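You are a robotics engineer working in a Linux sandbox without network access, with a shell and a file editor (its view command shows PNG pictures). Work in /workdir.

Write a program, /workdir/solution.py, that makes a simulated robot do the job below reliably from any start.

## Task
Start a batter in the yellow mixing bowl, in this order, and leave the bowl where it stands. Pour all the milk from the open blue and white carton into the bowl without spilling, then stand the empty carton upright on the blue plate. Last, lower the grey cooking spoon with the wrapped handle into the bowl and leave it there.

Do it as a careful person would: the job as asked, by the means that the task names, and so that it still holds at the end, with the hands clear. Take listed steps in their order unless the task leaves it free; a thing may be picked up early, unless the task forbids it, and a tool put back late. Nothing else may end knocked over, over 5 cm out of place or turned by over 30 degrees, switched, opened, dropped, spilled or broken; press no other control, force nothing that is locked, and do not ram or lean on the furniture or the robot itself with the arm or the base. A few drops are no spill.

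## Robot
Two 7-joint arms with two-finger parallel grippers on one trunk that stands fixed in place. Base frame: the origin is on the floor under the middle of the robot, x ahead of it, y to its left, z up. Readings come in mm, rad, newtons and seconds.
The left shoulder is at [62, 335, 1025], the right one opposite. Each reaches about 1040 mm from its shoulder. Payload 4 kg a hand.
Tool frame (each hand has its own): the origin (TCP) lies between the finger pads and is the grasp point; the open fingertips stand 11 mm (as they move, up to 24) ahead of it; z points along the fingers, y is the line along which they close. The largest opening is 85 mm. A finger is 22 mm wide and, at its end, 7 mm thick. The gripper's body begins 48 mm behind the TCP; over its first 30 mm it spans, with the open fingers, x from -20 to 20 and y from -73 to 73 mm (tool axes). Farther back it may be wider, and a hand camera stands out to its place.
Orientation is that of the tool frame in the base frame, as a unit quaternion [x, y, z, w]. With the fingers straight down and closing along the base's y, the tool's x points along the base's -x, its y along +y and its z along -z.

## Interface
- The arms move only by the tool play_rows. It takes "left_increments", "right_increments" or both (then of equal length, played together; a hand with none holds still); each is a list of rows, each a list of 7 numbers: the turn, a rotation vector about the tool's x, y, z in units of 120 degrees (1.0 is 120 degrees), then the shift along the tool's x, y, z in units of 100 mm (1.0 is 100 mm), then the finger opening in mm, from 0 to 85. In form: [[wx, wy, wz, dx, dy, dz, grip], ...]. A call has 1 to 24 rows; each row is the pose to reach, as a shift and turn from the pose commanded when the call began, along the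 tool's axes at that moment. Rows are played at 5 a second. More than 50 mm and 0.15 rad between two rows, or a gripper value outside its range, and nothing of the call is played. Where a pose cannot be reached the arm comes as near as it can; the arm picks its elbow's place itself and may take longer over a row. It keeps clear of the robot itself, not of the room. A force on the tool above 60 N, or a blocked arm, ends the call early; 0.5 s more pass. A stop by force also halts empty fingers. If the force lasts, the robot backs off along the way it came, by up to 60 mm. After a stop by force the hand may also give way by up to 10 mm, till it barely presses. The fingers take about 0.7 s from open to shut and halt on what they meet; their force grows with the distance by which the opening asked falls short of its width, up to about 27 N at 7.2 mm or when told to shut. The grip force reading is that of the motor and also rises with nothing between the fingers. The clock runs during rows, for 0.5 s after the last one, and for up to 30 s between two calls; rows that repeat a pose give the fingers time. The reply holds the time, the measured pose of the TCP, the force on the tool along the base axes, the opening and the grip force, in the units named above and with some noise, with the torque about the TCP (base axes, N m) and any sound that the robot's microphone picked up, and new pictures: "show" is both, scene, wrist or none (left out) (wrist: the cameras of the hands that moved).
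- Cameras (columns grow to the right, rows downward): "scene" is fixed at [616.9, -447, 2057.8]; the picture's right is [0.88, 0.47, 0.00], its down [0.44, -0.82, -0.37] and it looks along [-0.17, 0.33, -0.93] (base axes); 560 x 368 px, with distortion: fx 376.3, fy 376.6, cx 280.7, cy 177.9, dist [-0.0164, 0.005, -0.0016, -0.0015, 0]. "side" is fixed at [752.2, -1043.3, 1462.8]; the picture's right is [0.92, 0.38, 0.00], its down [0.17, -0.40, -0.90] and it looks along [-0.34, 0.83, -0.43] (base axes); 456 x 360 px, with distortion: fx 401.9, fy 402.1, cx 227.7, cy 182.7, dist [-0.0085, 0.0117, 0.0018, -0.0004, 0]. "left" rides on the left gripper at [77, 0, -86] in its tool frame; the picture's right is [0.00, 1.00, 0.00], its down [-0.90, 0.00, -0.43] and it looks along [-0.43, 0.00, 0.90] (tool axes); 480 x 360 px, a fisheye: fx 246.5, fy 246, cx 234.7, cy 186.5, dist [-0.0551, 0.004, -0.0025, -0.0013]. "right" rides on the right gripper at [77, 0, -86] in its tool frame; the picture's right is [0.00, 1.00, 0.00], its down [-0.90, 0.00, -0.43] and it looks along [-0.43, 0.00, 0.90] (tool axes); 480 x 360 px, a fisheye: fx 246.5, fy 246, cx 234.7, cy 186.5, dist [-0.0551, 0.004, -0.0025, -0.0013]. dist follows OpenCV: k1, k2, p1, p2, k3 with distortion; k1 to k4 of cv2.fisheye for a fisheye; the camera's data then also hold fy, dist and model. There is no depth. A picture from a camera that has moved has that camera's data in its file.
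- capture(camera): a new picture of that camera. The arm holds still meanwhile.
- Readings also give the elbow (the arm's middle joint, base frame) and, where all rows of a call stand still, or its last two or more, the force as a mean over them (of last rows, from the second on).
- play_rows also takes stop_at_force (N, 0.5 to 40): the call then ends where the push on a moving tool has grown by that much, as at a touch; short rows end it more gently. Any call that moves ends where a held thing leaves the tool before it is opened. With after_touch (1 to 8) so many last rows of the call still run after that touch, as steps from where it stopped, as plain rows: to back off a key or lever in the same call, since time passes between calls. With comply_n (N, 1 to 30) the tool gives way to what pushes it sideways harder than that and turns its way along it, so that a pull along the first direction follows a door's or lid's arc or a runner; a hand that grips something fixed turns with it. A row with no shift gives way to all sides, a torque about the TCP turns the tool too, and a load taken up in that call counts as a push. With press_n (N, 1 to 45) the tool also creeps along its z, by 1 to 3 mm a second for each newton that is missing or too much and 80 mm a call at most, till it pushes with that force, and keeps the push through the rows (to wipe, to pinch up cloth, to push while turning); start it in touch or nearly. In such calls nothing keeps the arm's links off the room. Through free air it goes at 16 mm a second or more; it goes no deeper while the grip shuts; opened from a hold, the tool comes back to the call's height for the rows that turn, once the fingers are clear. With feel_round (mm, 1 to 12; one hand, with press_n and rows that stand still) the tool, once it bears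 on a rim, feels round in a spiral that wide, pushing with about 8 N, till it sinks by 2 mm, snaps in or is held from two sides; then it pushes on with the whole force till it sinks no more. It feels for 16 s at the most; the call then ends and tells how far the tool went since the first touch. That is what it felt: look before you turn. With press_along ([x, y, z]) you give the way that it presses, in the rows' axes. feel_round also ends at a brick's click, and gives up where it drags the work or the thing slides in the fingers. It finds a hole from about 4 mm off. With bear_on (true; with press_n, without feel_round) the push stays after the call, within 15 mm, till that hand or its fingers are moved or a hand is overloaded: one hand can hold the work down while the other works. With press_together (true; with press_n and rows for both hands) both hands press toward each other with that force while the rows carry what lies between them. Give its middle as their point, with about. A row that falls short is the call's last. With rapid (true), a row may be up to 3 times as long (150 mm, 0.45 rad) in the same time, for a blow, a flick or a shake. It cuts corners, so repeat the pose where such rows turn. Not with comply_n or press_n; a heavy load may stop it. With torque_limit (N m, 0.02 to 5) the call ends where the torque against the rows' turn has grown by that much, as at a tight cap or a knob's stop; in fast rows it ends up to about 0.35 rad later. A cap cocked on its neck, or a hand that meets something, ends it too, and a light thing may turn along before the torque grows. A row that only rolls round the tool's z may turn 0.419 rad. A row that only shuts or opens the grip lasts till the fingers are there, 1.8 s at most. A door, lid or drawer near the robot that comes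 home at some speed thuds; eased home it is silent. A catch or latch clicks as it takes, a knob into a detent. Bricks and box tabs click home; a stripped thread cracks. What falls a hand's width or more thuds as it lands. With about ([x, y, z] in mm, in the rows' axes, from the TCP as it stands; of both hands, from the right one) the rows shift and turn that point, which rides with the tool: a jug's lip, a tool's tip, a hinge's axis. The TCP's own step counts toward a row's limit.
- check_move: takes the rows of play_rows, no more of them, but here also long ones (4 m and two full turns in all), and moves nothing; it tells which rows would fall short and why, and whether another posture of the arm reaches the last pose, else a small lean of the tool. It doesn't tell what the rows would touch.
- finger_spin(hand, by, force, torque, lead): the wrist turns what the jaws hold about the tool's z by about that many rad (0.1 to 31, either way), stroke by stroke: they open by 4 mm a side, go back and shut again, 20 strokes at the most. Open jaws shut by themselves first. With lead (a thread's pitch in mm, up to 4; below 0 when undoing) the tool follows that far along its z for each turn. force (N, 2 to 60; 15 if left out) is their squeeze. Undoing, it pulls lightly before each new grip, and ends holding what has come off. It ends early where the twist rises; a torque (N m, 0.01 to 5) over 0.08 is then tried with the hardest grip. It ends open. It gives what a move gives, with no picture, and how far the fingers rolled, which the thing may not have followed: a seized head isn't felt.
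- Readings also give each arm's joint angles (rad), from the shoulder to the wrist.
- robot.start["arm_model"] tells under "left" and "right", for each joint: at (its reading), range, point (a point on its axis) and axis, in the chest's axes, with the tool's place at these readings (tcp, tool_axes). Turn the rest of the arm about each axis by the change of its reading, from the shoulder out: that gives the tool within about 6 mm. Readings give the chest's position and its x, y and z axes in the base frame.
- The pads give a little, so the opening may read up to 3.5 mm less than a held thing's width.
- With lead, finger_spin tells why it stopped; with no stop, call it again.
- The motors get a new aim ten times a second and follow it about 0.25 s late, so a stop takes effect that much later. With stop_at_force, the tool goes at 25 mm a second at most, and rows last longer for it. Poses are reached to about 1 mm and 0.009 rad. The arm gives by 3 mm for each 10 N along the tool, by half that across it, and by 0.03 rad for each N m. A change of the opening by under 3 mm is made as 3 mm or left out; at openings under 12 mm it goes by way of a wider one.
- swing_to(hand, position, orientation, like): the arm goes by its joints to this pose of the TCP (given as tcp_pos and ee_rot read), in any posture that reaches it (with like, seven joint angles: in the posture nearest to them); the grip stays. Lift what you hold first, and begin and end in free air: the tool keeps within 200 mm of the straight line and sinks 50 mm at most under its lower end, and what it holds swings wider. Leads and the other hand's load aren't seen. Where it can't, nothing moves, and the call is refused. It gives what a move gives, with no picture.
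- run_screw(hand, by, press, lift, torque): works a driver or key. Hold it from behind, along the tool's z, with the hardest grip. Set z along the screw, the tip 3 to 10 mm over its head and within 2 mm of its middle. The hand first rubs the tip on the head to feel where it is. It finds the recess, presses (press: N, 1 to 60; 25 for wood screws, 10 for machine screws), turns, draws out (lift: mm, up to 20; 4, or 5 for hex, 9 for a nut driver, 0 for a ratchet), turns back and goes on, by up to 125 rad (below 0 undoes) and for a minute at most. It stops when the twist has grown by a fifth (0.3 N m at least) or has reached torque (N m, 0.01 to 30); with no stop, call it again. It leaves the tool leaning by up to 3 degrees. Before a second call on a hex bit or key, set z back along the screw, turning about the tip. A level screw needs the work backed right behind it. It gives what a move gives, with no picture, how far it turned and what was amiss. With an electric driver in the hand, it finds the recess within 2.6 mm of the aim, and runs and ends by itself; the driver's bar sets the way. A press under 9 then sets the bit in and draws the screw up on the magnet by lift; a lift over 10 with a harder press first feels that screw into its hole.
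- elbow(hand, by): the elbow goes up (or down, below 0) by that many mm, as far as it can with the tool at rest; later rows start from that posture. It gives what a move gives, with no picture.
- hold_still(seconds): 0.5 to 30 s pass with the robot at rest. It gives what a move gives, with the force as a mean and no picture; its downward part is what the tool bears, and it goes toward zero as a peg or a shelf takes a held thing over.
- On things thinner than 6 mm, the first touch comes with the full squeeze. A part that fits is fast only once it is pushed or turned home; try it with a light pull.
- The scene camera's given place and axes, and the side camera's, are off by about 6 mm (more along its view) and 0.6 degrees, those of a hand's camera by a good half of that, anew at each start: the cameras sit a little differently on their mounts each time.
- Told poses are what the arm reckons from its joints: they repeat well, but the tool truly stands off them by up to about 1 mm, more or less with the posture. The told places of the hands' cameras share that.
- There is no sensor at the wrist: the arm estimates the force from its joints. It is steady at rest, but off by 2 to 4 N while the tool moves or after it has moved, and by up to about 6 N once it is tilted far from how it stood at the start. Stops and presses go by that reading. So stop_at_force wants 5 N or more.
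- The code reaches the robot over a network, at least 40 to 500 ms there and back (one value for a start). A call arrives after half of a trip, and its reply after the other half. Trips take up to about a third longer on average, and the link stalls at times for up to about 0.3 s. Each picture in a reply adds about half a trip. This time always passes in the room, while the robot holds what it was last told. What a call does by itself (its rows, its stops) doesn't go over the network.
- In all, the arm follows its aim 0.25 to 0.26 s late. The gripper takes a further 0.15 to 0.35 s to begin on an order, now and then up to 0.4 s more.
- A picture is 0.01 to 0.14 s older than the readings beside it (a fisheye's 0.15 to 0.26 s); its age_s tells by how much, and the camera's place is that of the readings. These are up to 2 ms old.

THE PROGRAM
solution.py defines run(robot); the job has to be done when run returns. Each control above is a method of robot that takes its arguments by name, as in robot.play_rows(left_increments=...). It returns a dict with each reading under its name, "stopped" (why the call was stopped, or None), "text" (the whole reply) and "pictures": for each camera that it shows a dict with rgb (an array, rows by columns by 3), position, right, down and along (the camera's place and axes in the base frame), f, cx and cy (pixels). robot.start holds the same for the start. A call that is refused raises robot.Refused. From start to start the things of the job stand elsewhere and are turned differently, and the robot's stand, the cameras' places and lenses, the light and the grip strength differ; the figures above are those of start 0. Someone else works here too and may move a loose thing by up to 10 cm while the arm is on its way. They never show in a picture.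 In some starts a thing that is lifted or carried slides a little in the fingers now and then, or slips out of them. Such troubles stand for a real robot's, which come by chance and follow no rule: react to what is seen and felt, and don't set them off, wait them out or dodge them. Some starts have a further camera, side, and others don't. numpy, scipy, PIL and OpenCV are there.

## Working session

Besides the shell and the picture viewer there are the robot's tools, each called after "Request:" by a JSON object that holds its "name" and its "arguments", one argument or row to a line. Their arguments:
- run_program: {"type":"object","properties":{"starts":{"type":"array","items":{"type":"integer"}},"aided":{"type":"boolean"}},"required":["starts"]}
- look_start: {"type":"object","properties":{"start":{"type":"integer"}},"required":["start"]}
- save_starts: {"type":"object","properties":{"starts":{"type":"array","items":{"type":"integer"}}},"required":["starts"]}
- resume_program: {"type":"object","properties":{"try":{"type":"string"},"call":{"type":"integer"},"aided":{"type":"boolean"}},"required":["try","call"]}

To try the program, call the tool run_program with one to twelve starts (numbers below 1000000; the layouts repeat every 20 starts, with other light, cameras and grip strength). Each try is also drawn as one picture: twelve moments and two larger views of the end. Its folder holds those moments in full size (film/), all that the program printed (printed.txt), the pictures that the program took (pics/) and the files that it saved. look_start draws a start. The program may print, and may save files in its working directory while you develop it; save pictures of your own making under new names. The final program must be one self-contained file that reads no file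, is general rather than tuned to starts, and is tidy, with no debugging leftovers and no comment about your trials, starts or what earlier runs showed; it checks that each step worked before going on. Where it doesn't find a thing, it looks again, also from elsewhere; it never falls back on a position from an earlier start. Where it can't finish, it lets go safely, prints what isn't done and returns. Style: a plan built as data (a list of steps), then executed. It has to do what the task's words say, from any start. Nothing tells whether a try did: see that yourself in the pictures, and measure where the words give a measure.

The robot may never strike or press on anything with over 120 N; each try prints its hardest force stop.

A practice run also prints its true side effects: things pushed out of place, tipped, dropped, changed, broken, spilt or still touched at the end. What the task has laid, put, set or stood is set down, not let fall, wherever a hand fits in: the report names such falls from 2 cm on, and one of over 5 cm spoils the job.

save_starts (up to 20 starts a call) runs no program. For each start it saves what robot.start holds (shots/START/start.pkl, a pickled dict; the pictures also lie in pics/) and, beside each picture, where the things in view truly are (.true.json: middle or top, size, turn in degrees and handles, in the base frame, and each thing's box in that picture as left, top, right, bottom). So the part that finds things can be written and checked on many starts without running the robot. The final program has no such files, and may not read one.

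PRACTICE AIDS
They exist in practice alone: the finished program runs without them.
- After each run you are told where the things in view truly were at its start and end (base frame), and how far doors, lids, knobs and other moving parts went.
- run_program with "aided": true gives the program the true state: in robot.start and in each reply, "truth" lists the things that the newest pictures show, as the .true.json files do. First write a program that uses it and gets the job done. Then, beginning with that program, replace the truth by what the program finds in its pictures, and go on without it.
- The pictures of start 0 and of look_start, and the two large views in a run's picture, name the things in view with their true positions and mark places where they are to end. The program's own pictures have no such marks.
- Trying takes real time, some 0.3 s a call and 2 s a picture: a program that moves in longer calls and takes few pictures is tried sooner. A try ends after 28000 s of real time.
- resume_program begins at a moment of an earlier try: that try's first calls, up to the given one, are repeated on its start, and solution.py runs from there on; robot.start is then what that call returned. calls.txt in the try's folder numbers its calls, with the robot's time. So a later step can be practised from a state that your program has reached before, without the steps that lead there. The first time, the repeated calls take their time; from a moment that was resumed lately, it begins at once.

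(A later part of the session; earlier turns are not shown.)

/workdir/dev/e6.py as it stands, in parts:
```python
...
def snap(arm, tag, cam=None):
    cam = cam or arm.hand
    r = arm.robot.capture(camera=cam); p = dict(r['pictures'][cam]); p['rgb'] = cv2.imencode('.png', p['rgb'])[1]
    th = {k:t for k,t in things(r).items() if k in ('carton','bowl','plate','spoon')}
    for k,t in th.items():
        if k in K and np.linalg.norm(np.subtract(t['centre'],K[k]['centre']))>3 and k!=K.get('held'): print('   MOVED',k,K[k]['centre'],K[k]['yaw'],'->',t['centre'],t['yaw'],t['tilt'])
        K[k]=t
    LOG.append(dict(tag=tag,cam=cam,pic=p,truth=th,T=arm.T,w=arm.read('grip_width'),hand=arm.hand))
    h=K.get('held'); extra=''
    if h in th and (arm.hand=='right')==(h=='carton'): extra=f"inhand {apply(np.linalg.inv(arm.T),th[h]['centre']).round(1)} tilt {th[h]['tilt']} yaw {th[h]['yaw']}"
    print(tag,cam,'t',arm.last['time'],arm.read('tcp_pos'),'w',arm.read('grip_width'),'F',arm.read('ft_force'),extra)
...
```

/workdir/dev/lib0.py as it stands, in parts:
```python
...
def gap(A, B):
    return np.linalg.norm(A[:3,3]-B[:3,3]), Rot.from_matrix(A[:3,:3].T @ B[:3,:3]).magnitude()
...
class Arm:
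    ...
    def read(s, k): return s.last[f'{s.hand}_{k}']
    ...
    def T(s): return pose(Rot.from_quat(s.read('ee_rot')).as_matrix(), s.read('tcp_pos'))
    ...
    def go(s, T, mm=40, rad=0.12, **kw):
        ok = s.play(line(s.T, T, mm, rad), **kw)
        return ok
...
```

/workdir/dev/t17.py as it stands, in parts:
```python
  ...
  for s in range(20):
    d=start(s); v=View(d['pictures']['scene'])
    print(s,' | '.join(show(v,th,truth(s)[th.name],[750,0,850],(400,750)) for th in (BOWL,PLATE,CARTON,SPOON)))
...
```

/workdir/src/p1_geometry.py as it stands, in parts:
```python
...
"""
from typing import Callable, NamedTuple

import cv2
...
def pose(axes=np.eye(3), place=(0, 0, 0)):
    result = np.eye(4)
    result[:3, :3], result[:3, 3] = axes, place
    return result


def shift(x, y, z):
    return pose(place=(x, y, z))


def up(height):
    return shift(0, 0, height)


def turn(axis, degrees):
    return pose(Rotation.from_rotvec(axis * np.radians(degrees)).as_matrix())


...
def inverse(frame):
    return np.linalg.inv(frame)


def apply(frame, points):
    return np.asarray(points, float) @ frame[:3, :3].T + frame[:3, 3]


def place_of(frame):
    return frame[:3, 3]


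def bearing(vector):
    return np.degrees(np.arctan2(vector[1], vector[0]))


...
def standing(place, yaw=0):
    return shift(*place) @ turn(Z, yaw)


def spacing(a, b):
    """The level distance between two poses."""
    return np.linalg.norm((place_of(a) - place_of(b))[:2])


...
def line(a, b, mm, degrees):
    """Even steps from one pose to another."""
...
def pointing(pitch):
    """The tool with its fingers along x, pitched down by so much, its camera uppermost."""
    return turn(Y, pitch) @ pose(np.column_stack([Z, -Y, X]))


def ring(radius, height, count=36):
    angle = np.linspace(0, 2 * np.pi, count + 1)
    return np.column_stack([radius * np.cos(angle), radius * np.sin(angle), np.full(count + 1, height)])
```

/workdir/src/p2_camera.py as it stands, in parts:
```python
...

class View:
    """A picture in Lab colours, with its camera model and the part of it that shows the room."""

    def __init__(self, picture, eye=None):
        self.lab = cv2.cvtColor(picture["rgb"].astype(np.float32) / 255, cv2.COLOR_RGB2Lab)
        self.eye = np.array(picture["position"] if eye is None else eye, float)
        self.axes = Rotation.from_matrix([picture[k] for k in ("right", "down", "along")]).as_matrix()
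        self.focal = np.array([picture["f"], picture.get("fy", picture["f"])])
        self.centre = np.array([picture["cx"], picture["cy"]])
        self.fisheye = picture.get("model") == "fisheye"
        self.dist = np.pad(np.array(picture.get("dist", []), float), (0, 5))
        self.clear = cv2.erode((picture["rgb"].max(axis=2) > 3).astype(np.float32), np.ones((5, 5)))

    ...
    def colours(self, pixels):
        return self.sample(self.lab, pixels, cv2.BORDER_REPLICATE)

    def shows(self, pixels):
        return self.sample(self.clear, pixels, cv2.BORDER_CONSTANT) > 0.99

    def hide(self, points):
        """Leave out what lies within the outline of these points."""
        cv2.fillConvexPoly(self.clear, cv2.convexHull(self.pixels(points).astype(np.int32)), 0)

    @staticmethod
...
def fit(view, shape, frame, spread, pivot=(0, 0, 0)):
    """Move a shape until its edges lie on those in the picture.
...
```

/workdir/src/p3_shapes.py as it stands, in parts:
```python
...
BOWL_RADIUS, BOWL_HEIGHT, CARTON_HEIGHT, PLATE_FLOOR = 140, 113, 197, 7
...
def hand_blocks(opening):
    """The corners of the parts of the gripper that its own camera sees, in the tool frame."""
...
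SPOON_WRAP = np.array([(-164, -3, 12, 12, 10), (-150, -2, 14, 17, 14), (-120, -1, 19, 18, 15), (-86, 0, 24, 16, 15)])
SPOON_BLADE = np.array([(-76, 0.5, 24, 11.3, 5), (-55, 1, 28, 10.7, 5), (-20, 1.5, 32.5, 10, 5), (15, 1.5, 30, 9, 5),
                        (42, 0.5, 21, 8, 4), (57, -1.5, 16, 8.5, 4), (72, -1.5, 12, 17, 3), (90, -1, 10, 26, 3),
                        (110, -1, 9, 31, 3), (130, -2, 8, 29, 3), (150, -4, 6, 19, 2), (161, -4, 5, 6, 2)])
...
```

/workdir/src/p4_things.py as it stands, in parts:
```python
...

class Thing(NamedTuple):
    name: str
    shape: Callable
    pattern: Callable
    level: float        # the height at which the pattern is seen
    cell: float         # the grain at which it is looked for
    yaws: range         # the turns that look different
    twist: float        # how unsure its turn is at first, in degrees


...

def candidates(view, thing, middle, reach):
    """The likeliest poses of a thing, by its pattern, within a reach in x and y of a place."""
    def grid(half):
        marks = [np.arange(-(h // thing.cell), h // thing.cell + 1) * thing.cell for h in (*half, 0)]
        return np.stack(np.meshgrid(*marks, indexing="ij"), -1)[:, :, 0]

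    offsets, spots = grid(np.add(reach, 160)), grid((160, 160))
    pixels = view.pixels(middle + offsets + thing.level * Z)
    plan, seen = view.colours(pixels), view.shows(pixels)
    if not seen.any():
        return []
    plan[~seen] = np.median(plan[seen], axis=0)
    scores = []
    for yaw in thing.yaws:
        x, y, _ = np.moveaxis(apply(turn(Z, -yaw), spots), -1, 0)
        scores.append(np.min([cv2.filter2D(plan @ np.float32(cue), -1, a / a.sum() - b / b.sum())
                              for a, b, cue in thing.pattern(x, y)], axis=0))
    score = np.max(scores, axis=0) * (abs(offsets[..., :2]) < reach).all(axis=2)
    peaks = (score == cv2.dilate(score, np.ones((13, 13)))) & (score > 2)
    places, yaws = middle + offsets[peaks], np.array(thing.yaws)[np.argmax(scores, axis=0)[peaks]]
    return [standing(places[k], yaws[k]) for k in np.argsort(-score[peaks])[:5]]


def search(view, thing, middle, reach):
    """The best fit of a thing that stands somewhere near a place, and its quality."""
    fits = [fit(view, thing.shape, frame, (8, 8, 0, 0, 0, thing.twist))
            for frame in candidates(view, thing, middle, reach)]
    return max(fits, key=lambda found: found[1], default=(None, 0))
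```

View /workdir/pics/z.png

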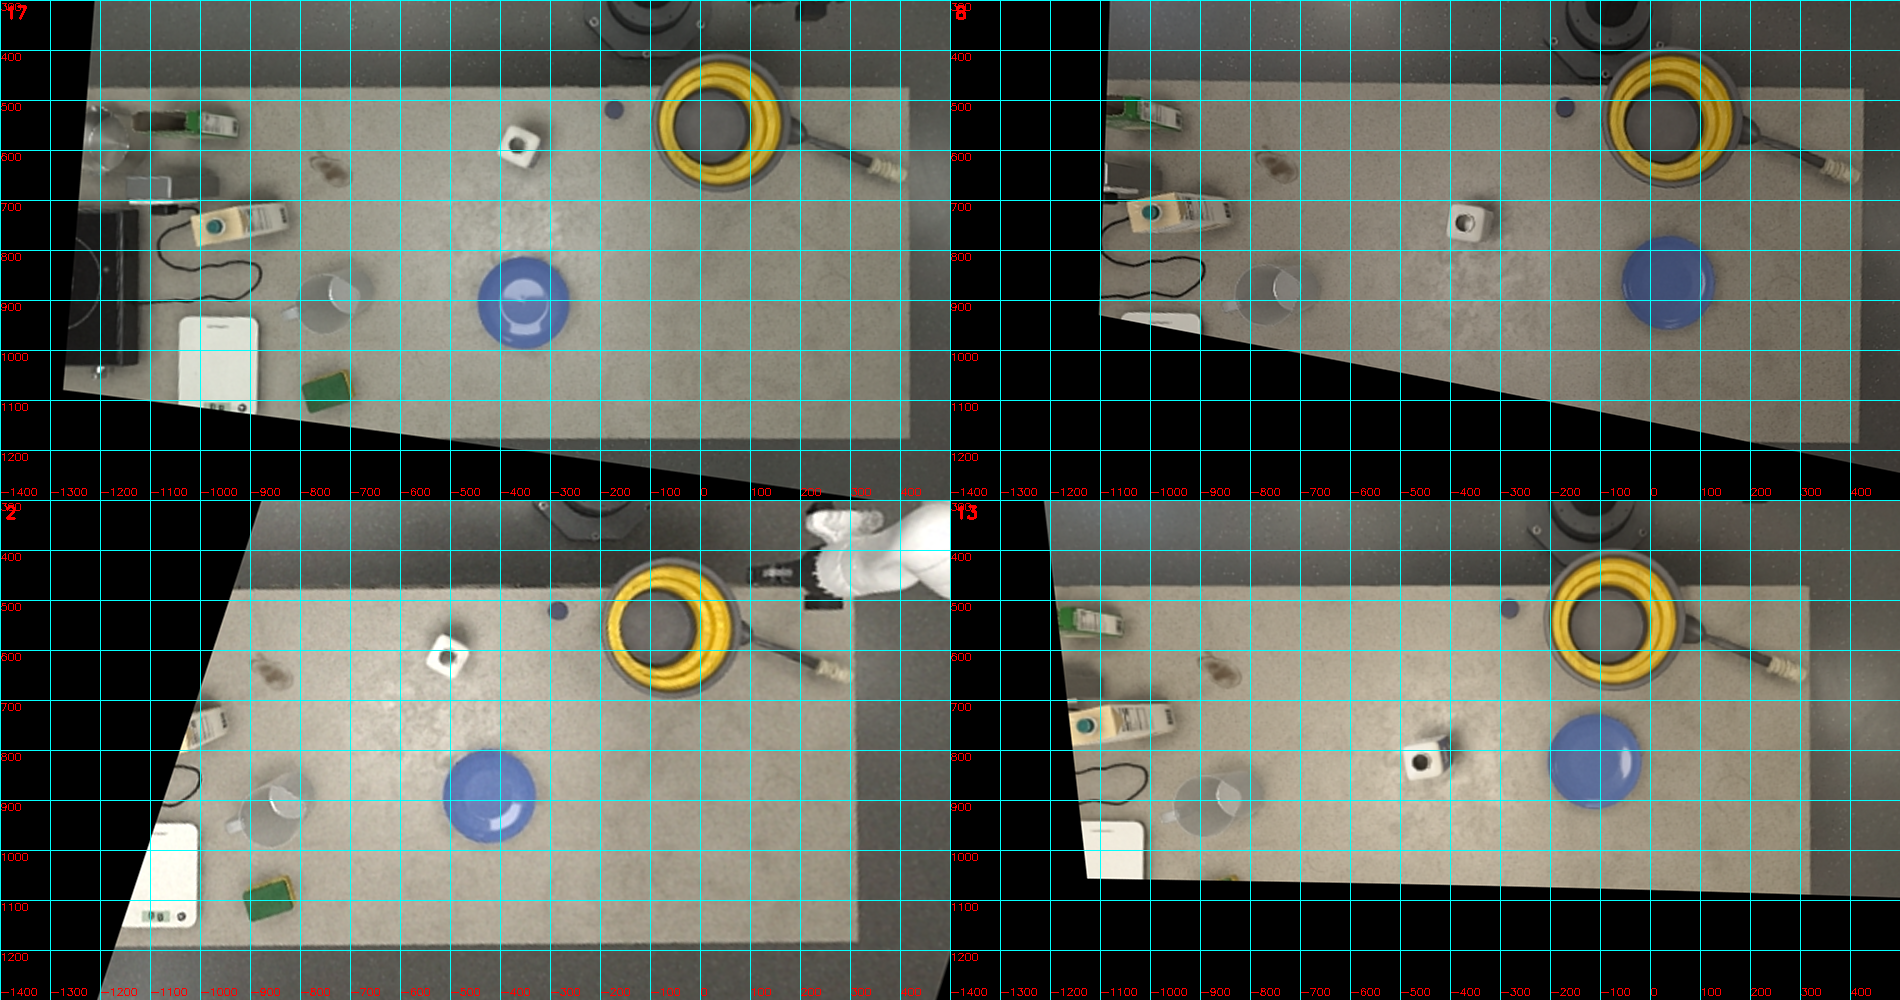

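```bash
cd /workdir; cat > src/p5_arm.py <<'E'


# ---------------------------------------------------------------- arms

WIDE_OPEN = 85
CAMERA_TILT = 25.5
SHOULDERS = {"left": np.array([60, 335, 0]), "right": np.array([60, -335, 0])}
POSTURES = {"left": [0, 0.3, 0, 1.5, 0, 1.3, 0], "right": [-0.4, 0.4, 0.3, 1.5, 1.8, -1.6, -1.1]}

# Points round the fingers, the gripper's body, its camera and the wrist, in the tool frame.
HAND = np.vstack([list(product((-12, 12), (-60, 60), (-20, 10))), list(product((-20, 20), (-75, 75), (-80, -60, -40))),
                  list(product([105], (-25, 25), (-110, -70))), *[ring(50, z, 8) for z in range(-320, -70, 25)]])


class Setback(Exception):
    """Something did not go as planned."""


def expect(condition, otherwise):
    if not condition:
        raise Setback(otherwise)


class Arm:
    """One arm with its gripper and camera."""

    def __init__(self, robot, name):
        self.robot, self.name, self.reply = robot, name, robot.start
        self.opening = WIDE_OPEN
        self.held = None        # the thing in the fingers
        self.grip = None        # the tool's pose in that thing's frame
        self.way_back = []      # the poses that lead out to free air, the last one first
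        view = View(robot.start["pictures"][name])
        fingers, quality = fit(view, finger_shape, self.tool, (4, 4, 4, 0, 0, 0))
        self.mount = apply(inverse(fingers if quality > SURE else self.tool), view.eye)

    def reading(self, key):
        return self.reply[f"{self.name}_{key}"]

    @property
    def tool(self):
        return pose(Rotation.from_quat(self.reading("ee_rot")).as_matrix(), self.reading("tcp_pos"))

    @property
    def eye(self):
        return apply(self.tool, self.mount)

    @property
    def load(self):
        """The pose of the held thing."""
        return self.tool @ inverse(self.grip)

    def outward(self, frame):
        return bearing(place_of(frame) - SHOULDERS[self.name])

    def watching(self, eye, target):
        """The tool pose that has the camera at the eye and the target in view above the fingers."""
        sight = np.subtract(target, eye)
        slope = np.degrees(np.arctan2(-sight[2], np.hypot(*sight[:2])))
        return standing(eye, bearing(sight)) @ pointing(slope + 6 - CAMERA_TILT) @ shift(*-self.mount)

    def rows(self, poses):
        steps = inverse(self.tool) @ np.array(poses)
        turns = Rotation.from_matrix(steps[:, :3, :3]).as_rotvec(degrees=True) / 120
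        rows = np.column_stack([turns, steps[:, :3, 3] / 100, np.full(len(steps), self.opening)])
        return {f"{self.name}_increments": rows.tolist()}

    def reaches(self, poses):
        return "every row is in reach" in self.robot.check_move(**self.rows(poses))["text"]

    def play(self, poses, **options):
        """Pass through poses. Returns why the arm stopped on the way, or None."""
        for first in range(0, len(poses), 24):
            self.reply = self.robot.play_rows(**self.rows(poses[first:first + 24]), **options)
            if self.reply["stopped"]:
                return self.reply["stopped"]
        return None

    def follow(self, poses):
        stop = self.play(poses)
        expect(not stop, f"the {self.name} arm stopped: {stop}")
        expect(np.less(gap(self.tool, poses[-1]), (10, 5)).all(), f"the {self.name} arm fell short")

    def move(self, target, mm=40, degrees=7):
        self.follow(line(self.tool, target, mm, degrees))

    def feel(self, target, force):
        """Go slowly toward a pose. Returns whether the hand met something on the way."""
        return bool(self.play(line(self.tool, target, 5, 2), stop_at_force=force))

    def swing(self, target):
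        self.reply = self.robot.swing_to(hand=self.name, position=place_of(target).tolist(), like=POSTURES[self.name],
                                         orientation=Rotation.from_matrix(target[:3, :3]).as_quat().tolist())
        expect(not self.reply["stopped"], f"the {self.name} arm stopped: {self.reply['stopped']}")

    def travel(self, target):
        """Cross free air, in a straight line if the arm can."""
        (self.move if self.reaches([target]) else self.swing)(target)

    def set_fingers(self, opening):
        self.opening = opening
        self.play([self.tool])

    def let_go(self):
        self.held = None
        self.set_fingers(min(WIDE_OPEN, self.reading("grip_width") + 6))
        self.set_fingers(min(WIDE_OPEN, self.reading("grip_width") + 24))

    def withdraw(self):
        while self.way_back:
            self.play(line(self.tool, self.way_back.pop(), 20, 5))

    def wait(self, seconds):
        """Hold still. Returns the weight that the hand reads meanwhile."""
        self.reply = self.robot.hold_still(seconds=seconds)
        return -self.reading("ft_force")[2]
E
cat > src/p6_job.py <<'E'


# ---------------------------------------------------------------- the kitchen as the robot knows it

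USUAL_WORKTOP = 850
WORKSPACE = np.array([750, 0]), (400, 750)      # its middle and its reach in x and y
READY = standing((600, -400, 1220), 45) @ pointing(35)
LOOKOUTS = {"left": [((480, 380, 1320), (650, 150)), ((430, 150, 1320), (700, -150)), ((500, 450, 1300), (620, 400))],
            "right": [((420, -620, 1330), (640, -400)), ((560, -500, 1330), (820, -250)), ((450, -380, 1330), (650, -100))]}


class Kitchen:
    """Both arms, and where each thing was last seen."""

    def __init__(self, robot):
        self.robot = robot
        self.left, self.right = self.arms = Arm(robot, "left"), Arm(robot, "right")
        self.level = USUAL_WORKTOP
        self.scene_error = np.zeros(3)
        self.seen = {}
        self.empty_bowl_lightness = None

    def view(self, arm=None, subject=None):
        """A new picture from an arm's camera or the scene camera, less what the robot hides."""
        camera = arm.name if arm else "scene"
        picture = self.robot.capture(camera=camera)["pictures"][camera]
        view = View(picture, arm.eye if arm else picture["position"] - self.scene_error)
        for other in self.arms:
            for part in hand_blocks(arm.reading("grip_width")) if other is arm else [HAND]:
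                view.hide(apply(other.tool, part))
            if other.held not in (None, subject):
                view.hide(apply(other.load, other.held.body))
        return view

    def on_worktop(self, frame):
        return up(self.level - frame[2, 3]) @ frame

    def spot(self, thing, view):
        """Search a whole picture for a thing."""
        found, quality = search(view, thing, np.append(WORKSPACE[0], self.level), WORKSPACE[1])
        if quality > SURE:
            self.seen[thing] = found
        return quality > SURE

    def find(self, thing, arm):
        """Search for a thing, from other places too if an empty hand can go there."""
        for lookout in [None] + ([] if arm.held else LOOKOUTS[arm.name]):
            if lookout:
                arm.travel(arm.watching(lookout[0], (*lookout[1], self.level)))
            if self.spot(thing, self.view(arm)) or self.spot(thing, self.view()):
                return self.seen[thing]
        raise Setback(f"the {thing.name} is nowhere to be seen")

    def glance(self, thing, arm=None, height=0):
        """Look for a thing at and about its last place. Returns its pose, or None."""
        view, last = self.view(arm), self.seen[thing]
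        found, quality = fit(view, thing.shape, last, (6, 6, height, 0, 0, thing.twist / 2))
        if quality < SURE:
            moved, better = search(view, thing, place_of(last), (160, 160))
            found, quality = (moved, better) if better > SURE else (found, quality)
        if quality < FAIR:
            return None
        self.seen[thing] = found
        return found

    def locate(self, thing):
        """The present pose of the bowl or the plate, from whichever camera shows it."""
        for arm in (self.left, None, self.right):
            if self.glance(thing, arm) is not None:
                return self.seen[thing]
        return self.find(thing, self.left)

    def clears_bowl(self, tool):
        points = apply(tool, HAND) - place_of(self.seen[BOWL])
        return ((np.hypot(points[:, 0], points[:, 1]) > BOWL_RADIUS + 18) | (points[:, 2] > BOWL_HEIGHT + 18)).all()

    def watch_bowl(self, height=400):
        bowl = self.seen[BOWL]
        return self.left.watching(apply(bowl, (-62, 232, height)), apply(bowl, (0, 0, 90)))

    def first_way(self, arm, ways, poses, what):
        """The first of some ways whose poses clear the bowl and are within the arm's reach."""
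        for way in ways:
            if all(map(self.clears_bowl, poses(way))) and arm.reaches(poses(way)):
                return way
        raise Setback(f"the {arm.name} arm finds no way to {what}")

    def close_in(self, arm, thing, stages, opening):
        """Pass through stages given in a thing's frame, looking after each, and shut the fingers."""
        arm.opening = WIDE_OPEN
        arm.move(self.seen[thing] @ stages[0])
        for number, stage in enumerate(stages[1:]):
            last, near = self.seen[thing], gap(stage, stages[-1])[0] < 30
            if self.glance(thing, arm, height=2 * (near and thing is CARTON)) is None:
                del self.seen[thing]
                raise Setback(f"the {thing.name} is not where it was")
            expect(spacing(last, self.seen[thing]) < (15 if number else 35), f"the {thing.name} has been moved")
            self.level = self.seen[thing][2, 3]
            arm.way_back.append(arm.tool)
            arm.opening = opening
            if number:
                expect(not arm.feel(self.seen[thing] @ stage, 10), "the hand met something")
            else:
                arm.move(self.seen[thing] @ stage, 25)
        arm.set_fingers(0)
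        arm.held, arm.grip = thing, inverse(self.seen[thing]) @ arm.tool
        self.check_grip(arm)

    def check_grip(self, arm):
        """See how the held thing lies in the fingers now. Returns how far it has slid."""
        thing, last = arm.held, arm.load
        if not thing.widths[0] < arm.reading("grip_width") < thing.widths[1]:
            arm.let_go()
            raise Setback(f"the {thing.name} is not in the fingers")
        view = self.view(arm, thing)
        for scale in (1, 3):
            found, quality = fit(view, thing.shape, last, scale * np.array(thing.play), place_of(arm.grip))
            if quality > DOUBTFUL:
                arm.grip = inverse(found) @ arm.tool
                return np.linalg.norm(apply(found, thing.middle) - apply(last, thing.middle))
        raise Setback(f"the {thing.name} cannot be made out in the fingers")

    def lift(self, arm, moves):
        """Raise the held thing by stages, and put it back if it slides on the way."""
        thing, start = arm.held, arm.tool
        try:
            for move, mm in moves:
                arm.move(move @ start, mm, 3)
                expect(self.check_grip(arm) < 5, f"the {thing.name} slid in the fingers")
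        except Setback:
            if arm.held:
                self.set_down(arm, standing((*arm.load[:2, 3], self.level), bearing(arm.load[:3, 0])))
            raise
        arm.way_back.clear()

    def set_down(self, arm, spot):
        """Lower the held thing onto a spot until that bears it, and let go."""
        height = arm.load[2, 3] - spot[2, 3]
        arm.move(up(height) @ spot @ arm.grip, 25)
        arm.move(up(min(height, 15)) @ spot @ arm.grip, 15)
        arm.feel(up(-12) @ spot @ arm.grip, 6)
        self.seen[arm.held] = spot
        arm.let_go()
E
```

```text
(no output)
```

```bash
cd /workdir; python - <<'E'
s=open('src/p1_geometry.py').read()
s=s.replace("from typing import Callable, NamedTuple\n","from dataclasses import dataclass\nfrom itertools import product\nfrom typing import Callable\n")
open('src/p1_geometry.py','w').write(s)

s=open('src/p2_camera.py').read()
s=s.replace('''        cv2.fillConvexPoly(self.clear, cv2.convexHull(self.pixels(points).astype(np.int32)), 0)
''','''        ahead = points[(points - self.eye) @ self.axes[2] > 0]
        if len(ahead):
            cv2.fillConvexPoly(self.clear, cv2.convexHull(self.pixels(ahead).astype(np.int32)), 0)
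''')
s=s.replace('''class View:''','''SURE, FAIR, DOUBTFUL = 0.68, 0.58, 0.42     # grades of a fit's quality


class View:''')
open('src/p2_camera.py','w').write(s)

s=open('src/p3_shapes.py').read()
s=s.replace("(-20, 1.5, 32.5, 10, 5), (15, 1.5, 30, 9, 5)","(-20, 1.5, 32.5, 9.8, 5), (15, 1.5, 30, 8.8, 5)")
open('src/p3_shapes.py','w').write(s)

s=open('src/p4_things.py').read()
a=s.index('class Thing'); b=s.index('def candidates')
s=s[:a]+'''@dataclass(eq=False)
class Thing:
    name: str
    shape: Callable
    pattern: Callable
    level: float                # the height at which the pattern is seen
    cell: float = 6             # the grain at which it is looked for
    yaws: range = range(1)      # the turns that look different
    twist: float = 0            # how unsure its turn is when it is first found
    body: np.ndarray = None     # points round it, the mean of which is its middle
    widths: tuple = ()          # the least and the most that fingers shut on it read
    play: tuple = ()            # how it may shift and turn in the fingers


BOWL = Thing("bowl", bowl_shape, bowl_pattern, 80)
PLATE = Thing("plate", plate_shape, plate_pattern, 18)
CARTON = Thing("carton", carton_shape, carton_pattern, 185, 4, range(0, 90, 15), 8,
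               body=np.array(list(product((-37, 37), (-37, 37), np.linspace(0, 175, 15)))
                             + list(product((-17, 17), (-17, 17), [CARTON_HEIGHT]))),
               widths=(64, 80), play=(4, 1, 7, 0, 4, 3))
SPOON = Thing("spoon", spoon_shape, spoon_pattern, 25, 6, range(0, 360, 8), 3,
              body=np.array([(x, y + side * (half + 3), z) for side in (-1, 1)
                             for x, y, z, half, _ in np.vstack([SPOON_WRAP, SPOON_BLADE])]),
              widths=(28, 43), play=(4, 1, 3, 0, 3, 1))


'''+s[b:]
s=s.replace("    body: np.ndarray = None     # points round it, the mean of which is its middle","    body: np.ndarray = None     # points round it")
open('src/p4_things.py','w').write(s)
E
cat > src/p5_arm.py <<'E'


# ---------------------------------------------------------------- arms

WIDE_OPEN, CAMERA_TILT, BACK_OFF = 85, 25.5, 85
SHOULDERS = {"left": (60, 335, 1025), "right": (60, -335, 1025)}
POSTURES = {"left": [0, 0.3, 0, 1.5, 0, 1.3, 0], "right": [-0.4, 0.4, 0.3, 1.5, 1.8, -1.6, -1.1]}

# Points round the fingers, the gripper's body, its camera and the wrist, in the tool frame.
HAND = np.vstack([*product((-12, 12), (-60, 60), (-20, 10)), *product((-20, 20), (-75, 75), (-80, -60, -40)),
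                  *product([105], (-25, 25), (-110, -70)), *[ring(50, z, 8) for z in range(-320, -70, 25)]])


class Setback(Exception):
    """Something did not go as planned."""


def expect(condition, otherwise):
    if not condition:
        raise Setback(otherwise)


class Arm:
    """One arm with its gripper and camera."""

    def __init__(self, robot, name):
        self.robot, self.name, self.reply = robot, name, robot.start
        self.opening = WIDE_OPEN
        self.held = None        # the thing in the fingers
        self.grip = None        # the tool's pose in that thing's frame
        self.way_back = []      # the poses by which the hand came in from free air
        view = View(robot.start["pictures"][name])
        fingers, quality = fit(view, finger_shape, self.tool, (4, 4, 4, 0, 0, 0))
        self.mount = apply(inverse(fingers if quality > SURE else self.tool), view.eye)

    def reading(self, key):
        return self.reply[f"{self.name}_{key}"]

    @property
    def tool(self):
        return pose(Rotation.from_quat(self.reading("ee_rot")).as_matrix(), self.reading("tcp_pos"))

    @property
    def width(self):
        return self.reading("grip_width")

    @property
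    def eye(self):
        return apply(self.tool, self.mount)

    @property
    def load(self):
        """The pose of the held thing."""
        return self.tool @ inverse(self.grip)

    def outward(self, frame):
        """The bearing from the shoulder to a pose."""
        return bearing(place_of(frame) - SHOULDERS[self.name])

    def watching(self, eye, target):
        """The tool pose that has the camera at the eye and the target in view above the fingers."""
        sight = np.subtract(target, eye)
        slope = np.degrees(np.arctan2(-sight[2], np.hypot(*sight[:2])))
        return standing(eye, bearing(sight)) @ pointing(slope + 6 - CAMERA_TILT) @ shift(*-self.mount)

    def rows(self, poses):
        steps = inverse(self.tool) @ np.array(poses)
        turns = np.degrees(Rotation.from_matrix(steps[:, :3, :3]).as_rotvec()) / 120
        rows = np.column_stack([turns, steps[:, :3, 3] / 100, np.full(len(steps), self.opening)])
        return {f"{self.name}_increments": rows.tolist()}

    def reaches(self, poses):
        return "every row is in reach" in self.robot.check_move(**self.rows(poses))["text"]

    def play(self, poses, **options):
        """Pass through poses. Returns why the arm stopped on the way, or None."""
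        for first in range(0, len(poses), 24):
            self.reply = self.robot.play_rows(**self.rows(poses[first:first + 24]), **options)
            if self.held and self.width < 8:
                lost, self.held = self.held, None
                raise Setback(f"the {lost.name} slipped out of the fingers")
            if self.reply["stopped"]:
                return self.reply["stopped"]
        return None

    def follow(self, poses, **options):
        stop = self.play(poses, **options)
        expect(not stop, f"the {self.name} arm stopped: {stop}")
        expect(np.less(gap(self.tool, poses[-1]), (10, 5)).all(), f"the {self.name} arm fell short")

    def move(self, target, mm=40, degrees=7, **options):
        self.follow(line(self.tool, target, mm, degrees), **options)

    def swing(self, target):
        self.reply = self.robot.swing_to(
            hand=self.name, position=place_of(target).tolist(), like=POSTURES[self.name],
            orientation=Rotation.from_matrix(target[:3, :3]).as_quat().tolist())
        expect(not self.reply["stopped"], f"the {self.name} arm stopped: {self.reply['stopped']}")

    def travel(self, target):
        """Cross free air, in a straight line if the arm can."""
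        if self.reaches([target]):
            self.move(target)
        else:
            self.swing(target)

    def wait(self, seconds):
        """Hold still. Returns the weight that the hand reads meanwhile."""
        self.reply = self.robot.hold_still(seconds=seconds)
        return -self.reading("ft_force")[2]

    def set_fingers(self, opening):
        self.opening = float(min(opening, WIDE_OPEN))
        self.play([self.tool])

    def let_go(self):
        """Ease the fingers open and draw them back from what they held."""
        self.held = None
        for opening in (self.width + 6, max(self.width + 12, 65)):
            self.set_fingers(opening)
        self.play(line(self.tool, self.tool @ shift(0, 0, -BACK_OFF), 12, 5))
        self.way_back = [up(120) @ self.tool]

    def withdraw(self):
        while self.way_back:
            self.play(line(self.tool, self.way_back.pop(), 20, 5))
E
cat > src/p6_kitchen.py <<'E'


# ---------------------------------------------------------------- looking, taking and carrying

USUAL_WORKTOP, CARRY, TRIES = 850, 155, 5
WORKSPACE_MIDDLE, WORKSPACE_REACH = (750, 0), (400, 750)

# Where each hand's camera goes to search the worktop, and the place that it looks at.
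LOOKOUTS = {"left": [((470, 420, 1300), (600, 300)), ((470, 250, 1320), (700, 0)), ((450, 100, 1320), (700, -250))],
            "right": [((480, -560, 1330), (720, -330)), ((380, -560, 1330), (530, -380)), ((540, -640, 1330), (760, -560))]}


class Kitchen:
    """Both arms, and where each thing was last seen."""

    def __init__(self, robot):
        self.robot = robot
        self.left, self.right = self.arms = Arm(robot, "left"), Arm(robot, "right")
        self.level = USUAL_WORKTOP
        self.scene_error = np.zeros(3)
        self.seen = {}
        self.bare_floor = None      # the lightness of the bowl's floor without milk

    def set_level(self, level):
        self.level = level
        self.seen = {thing: up(level - frame[2, 3]) @ frame for thing, frame in self.seen.items()}

    def view(self, arm=None, subject=None):
        """A new picture from an arm's camera or the scene camera, less what the robot hides."""
        camera = arm.name if arm else "scene"
        picture = self.robot.capture(camera=camera)["pictures"][camera]
        view = View(picture, arm.eye if arm else picture["position"] - self.scene_error)
        for other in self.arms:
            for part in hand_blocks(arm.width) if other is arm else [HAND]:
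                view.hide(apply(other.tool, part))
            if other.held not in (None, subject):
                view.hide(apply(other.load, other.held.body))
        return view

    def spot(self, thing, view):
        """Search a whole picture for a thing. Returns whether it is there."""
        found, quality = search(view, thing, np.append(WORKSPACE_MIDDLE, self.level), WORKSPACE_REACH)
        if quality > SURE:
            self.seen[thing] = found
        return quality > SURE

    def find(self, thing, arm):
        """Search for a thing, from other places too if the hand is free to go there."""
        for lookout in [None] + ([] if arm.held else LOOKOUTS[arm.name]):
            if lookout:
                arm.opening = WIDE_OPEN
                arm.travel(arm.watching(lookout[0], (*lookout[1], self.level)))
            if self.spot(thing, self.view(arm)) or self.spot(thing, self.view()):
                return self.seen[thing]
        raise Setback(f"the {thing.name} is nowhere to be seen")

    def recall(self, thing, arm):
        return self.seen[thing] if thing in self.seen else self.find(thing, arm)

    def glance(self, thing, view, height=0):
        """Look for a thing at and about its last place. Returns whether it is there."""
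        last = self.seen[thing]
        found, quality = fit(view, thing.shape, last, (6, 6, height, 0, 0, thing.twist / 2))
        if quality < SURE:
            moved, better = search(view, thing, place_of(last), (160, 160))
            if better > SURE:
                found, quality = moved, better
        if quality > FAIR:
            self.seen[thing] = found
        return quality > FAIR

    def locate(self, thing):
        """The present pose of the bowl or the plate, from whichever camera shows it."""
        if thing in self.seen and any(self.glance(thing, self.view(arm)) for arm in (self.left, None, self.right)):
            return self.seen[thing]
        self.seen.pop(thing, None)
        return self.find(thing, self.left)

    def clears_bowl(self, tool):
        points = apply(tool, HAND) - place_of(self.seen[BOWL])
        return ((np.hypot(*points.T[:2]) > BOWL_RADIUS + 15) | (points[:, 2] > BOWL_HEIGHT + 8)).all()

    def choose(self, arm, ways):
        """The number of the first of some lists of poses that clears the bowl and is within reach."""
        for number, poses in enumerate(ways):
            if all(map(self.clears_bowl, poses)) and arm.reaches(poses):
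                return number
        raise Setback(f"the {arm.name} arm finds no way there")

    def grasp(self, arm, thing, ways, opening):
        """Close in on a thing, looking before each stage, and shut the fingers on it.

        A way is a list of tool poses in the thing's frame, from the first look to the grip.
        """
        frames = [[self.seen[thing] @ stage for stage in (*way, up(CARRY) @ way[-1])] for way in ways]
        stages = ways[self.choose(arm, frames)]
        arm.opening = WIDE_OPEN
        arm.move(self.seen[thing] @ stages[0])
        arm.opening = opening
        for stage in stages[1:]:
            last, first_look = self.seen[thing], not arm.way_back
            if not self.glance(thing, self.view(arm), height=2 * (thing is CARTON and stage is stages[-1])):
                del self.seen[thing]
                raise Setback(f"the {thing.name} is not where it was")
            expect(spacing(last, self.seen[thing]) < (35 if first_look else 15), f"the {thing.name} has been moved")
            arm.way_back.append(arm.tool)
            arm.move(self.seen[thing] @ stage, 25, **({} if first_look else {"stop_at_force": 10}))
        arm.set_fingers(0)
        arm.way_back.clear()
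        expect(thing.widths[0] < arm.width < thing.widths[1], f"the fingers did not shut on the {thing.name}")
        arm.held, arm.grip = thing, inverse(self.seen[thing]) @ arm.tool
        self.check_grip(arm)

    def check_grip(self, arm):
        """See how the held thing lies in the fingers now. Returns how far it has slid."""
        thing, last = arm.held, arm.load
        view, middle = self.view(arm, thing), thing.body.mean(axis=0)
        for scale in (1, 3):
            found, quality = fit(view, thing.shape, last, scale * np.array(thing.play), place_of(arm.grip))
            if quality > DOUBTFUL:
                arm.grip = inverse(found) @ arm.tool
                return np.linalg.norm(apply(found, middle) - apply(last, middle))
        raise Setback(f"the {thing.name} cannot be made out in the fingers")

    def lift(self, arm, height, mm):
        """Raise the held thing to a height over its place, and see that it came along."""
        arm.move(up(height) @ self.seen[arm.held] @ arm.grip, mm, 3)
        expect(self.check_grip(arm) < 5, f"the {arm.held.name} slid in the fingers")

    def bring(self, arm, target, headings, stages, later):
        """Carry the held thing through stages given in a target's frame, looking after each.

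        That frame is turned to the first heading at which the later poses can be reached as well,
        and is returned. Where the target has been moved meanwhile, the hand starts over.
        """
        for _ in range(TRIES):
            planned = self.locate(target)
            ways = [[planned @ turn(Z, heading) @ stage @ arm.grip for stage in stages + later] for heading in headings]
            turned = turn(Z, headings[self.choose(arm, ways)])
            for stage in stages:
                arm.move(self.seen[target] @ turned @ stage @ arm.grip, 22, 4)
                arm.way_back.append(arm.tool)
                expect(self.check_grip(arm) < 20, f"the {arm.held.name} slid in the fingers")
                if spacing(planned, self.locate(target)) > 15:
                    break
            else:
                return self.seen[target] @ turned
            arm.withdraw()
        raise Setback(f"the {target.name} does not stay in one place")

    def set_down(self, arm, spot):
        """Lower the held thing onto a spot until that bears it, and let go."""
        arm.move(up(arm.load[2, 3] - spot[2, 3]) @ spot @ arm.grip, 25, 4)
        arm.play(line(arm.tool, up(-12) @ spot @ arm.grip, 2, 1), stop_at_force=6)
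        self.seen[arm.held] = spot
        arm.let_go()

    def make_safe(self):
        """Put back what the hands hold, and bring them out into free air."""
        for arm in self.arms:
            arm.withdraw()
            if arm.held:
                self.set_down(arm, self.seen[arm.held])
            elif arm.opening == 0:
                arm.let_go()
            arm.withdraw()
E
cat > src/p7_steps.py <<'E'


# ---------------------------------------------------------------- the steps

READY = standing((600, -400, 1220), 45) @ pointing(35)
CARTON_GRIP = up(105) @ pointing(10)
WRAP = np.array([-115, 0, 20])

# The tilts to which the carton is turned, and the degrees a row on the way there.
POURING = [(55, 4), (100, 1.5), (130, 2.5), (160, 4)]

# The spoon in the bowl: its pitch, its tip's reach past the middle and its tip's height.
DIPPING = [(15, 50, 160), (30, 50, 50)]
SEATING = [(27, 60, 11), (25, 79, 10), (22.5, 79, 8)]


def watch_bowl(kitchen, height=400):
    """The pose from which the left hand's camera looks into the bowl."""
    bowl = kitchen.recall(BOWL, kitchen.left)
    return kitchen.left.watching(apply(bowl, (-62, 232, height)), apply(bowl, (0, 0, 90)))


def floor_lightness(kitchen):
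    view = kitchen.view(kitchen.left)
    pixels = view.pixels(apply(kitchen.seen[BOWL], np.vstack([ring(radius, 20, 12) for radius in (15, 30, 45)])))
    expect(view.shows(pixels).any(), "the bowl's floor is hidden")
    return np.median(view.colours(pixels)[view.shows(pixels), 0])


def survey(kitchen):
    """Find the things from above, then the bowl and the worktop's height from close by."""
    overview = kitchen.view()
    from_above = [thing for thing in (BOWL, PLATE, CARTON, SPOON) if kitchen.spot(thing, overview)]
    kitchen.left.swing(watch_bowl(kitchen))
    kitchen.right.swing(READY)
    rough = kitchen.seen[BOWL]
    kitchen.locate(BOWL)
    expect(kitchen.glance(BOWL, kitchen.view(kitchen.left), height=8), "the bowl cannot be made out from close by")
    if BOWL in from_above and spacing(rough, kitchen.seen[BOWL]) < 40:
        error = (place_of(rough) - place_of(kitchen.seen[BOWL])) * (1, 1, 0)
        kitchen.scene_error += error
        kitchen.seen.update({thing: shift(*-error) @ kitchen.seen[thing] for thing in from_above[1:]})
    kitchen.set_level(kitchen.seen[BOWL][2, 3])
    kitchen.bare_floor = floor_lightness(kitchen)


def take_carton(kitchen):
    """Grip the carton by two of its faces, from a side that suits the arm, and lift it."""
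    arm = kitchen.right
    carton = kitchen.recall(CARTON, arm)
    handiest = arm.outward(carton) + 25 - bearing(carton[:3, 0])

    def awkwardness(way):
        face, askew, back = way
        return abs(askew) + 0.1 * abs(face + askew - handiest) - 0.3 * back

    ways = [way for way in product(range(-360, 361, 90), (0, -7, 7, -14, 14, -21, 21), (115, BACK_OFF))
            if -70 < way[0] + way[1] - handiest < 90]
    kitchen.grasp(arm, CARTON, [
        [turn(Z, face + askew) @ stage for stage in (
            shift(-back, 0, 320) @ pointing(35), shift(-back, 0, 220) @ pointing(18),
            *[shift(-distance, 0, 0) @ CARTON_GRIP for distance in (back, 60, 15, 0)])]
        for face, askew, back in sorted(ways, key=awkwardness)], WIDE_OPEN)
    kitchen.seen[CARTON] = standing(place_of(arm.load), bearing(arm.tool[:3, 2]))
    arm.grip = inverse(kitchen.seen[CARTON]) @ arm.tool
    for height, mm in ((15, 5), (60, 10), (CARRY, 15)):
        kitchen.lift(arm, height, mm)
E
```

```text
(no output)
```

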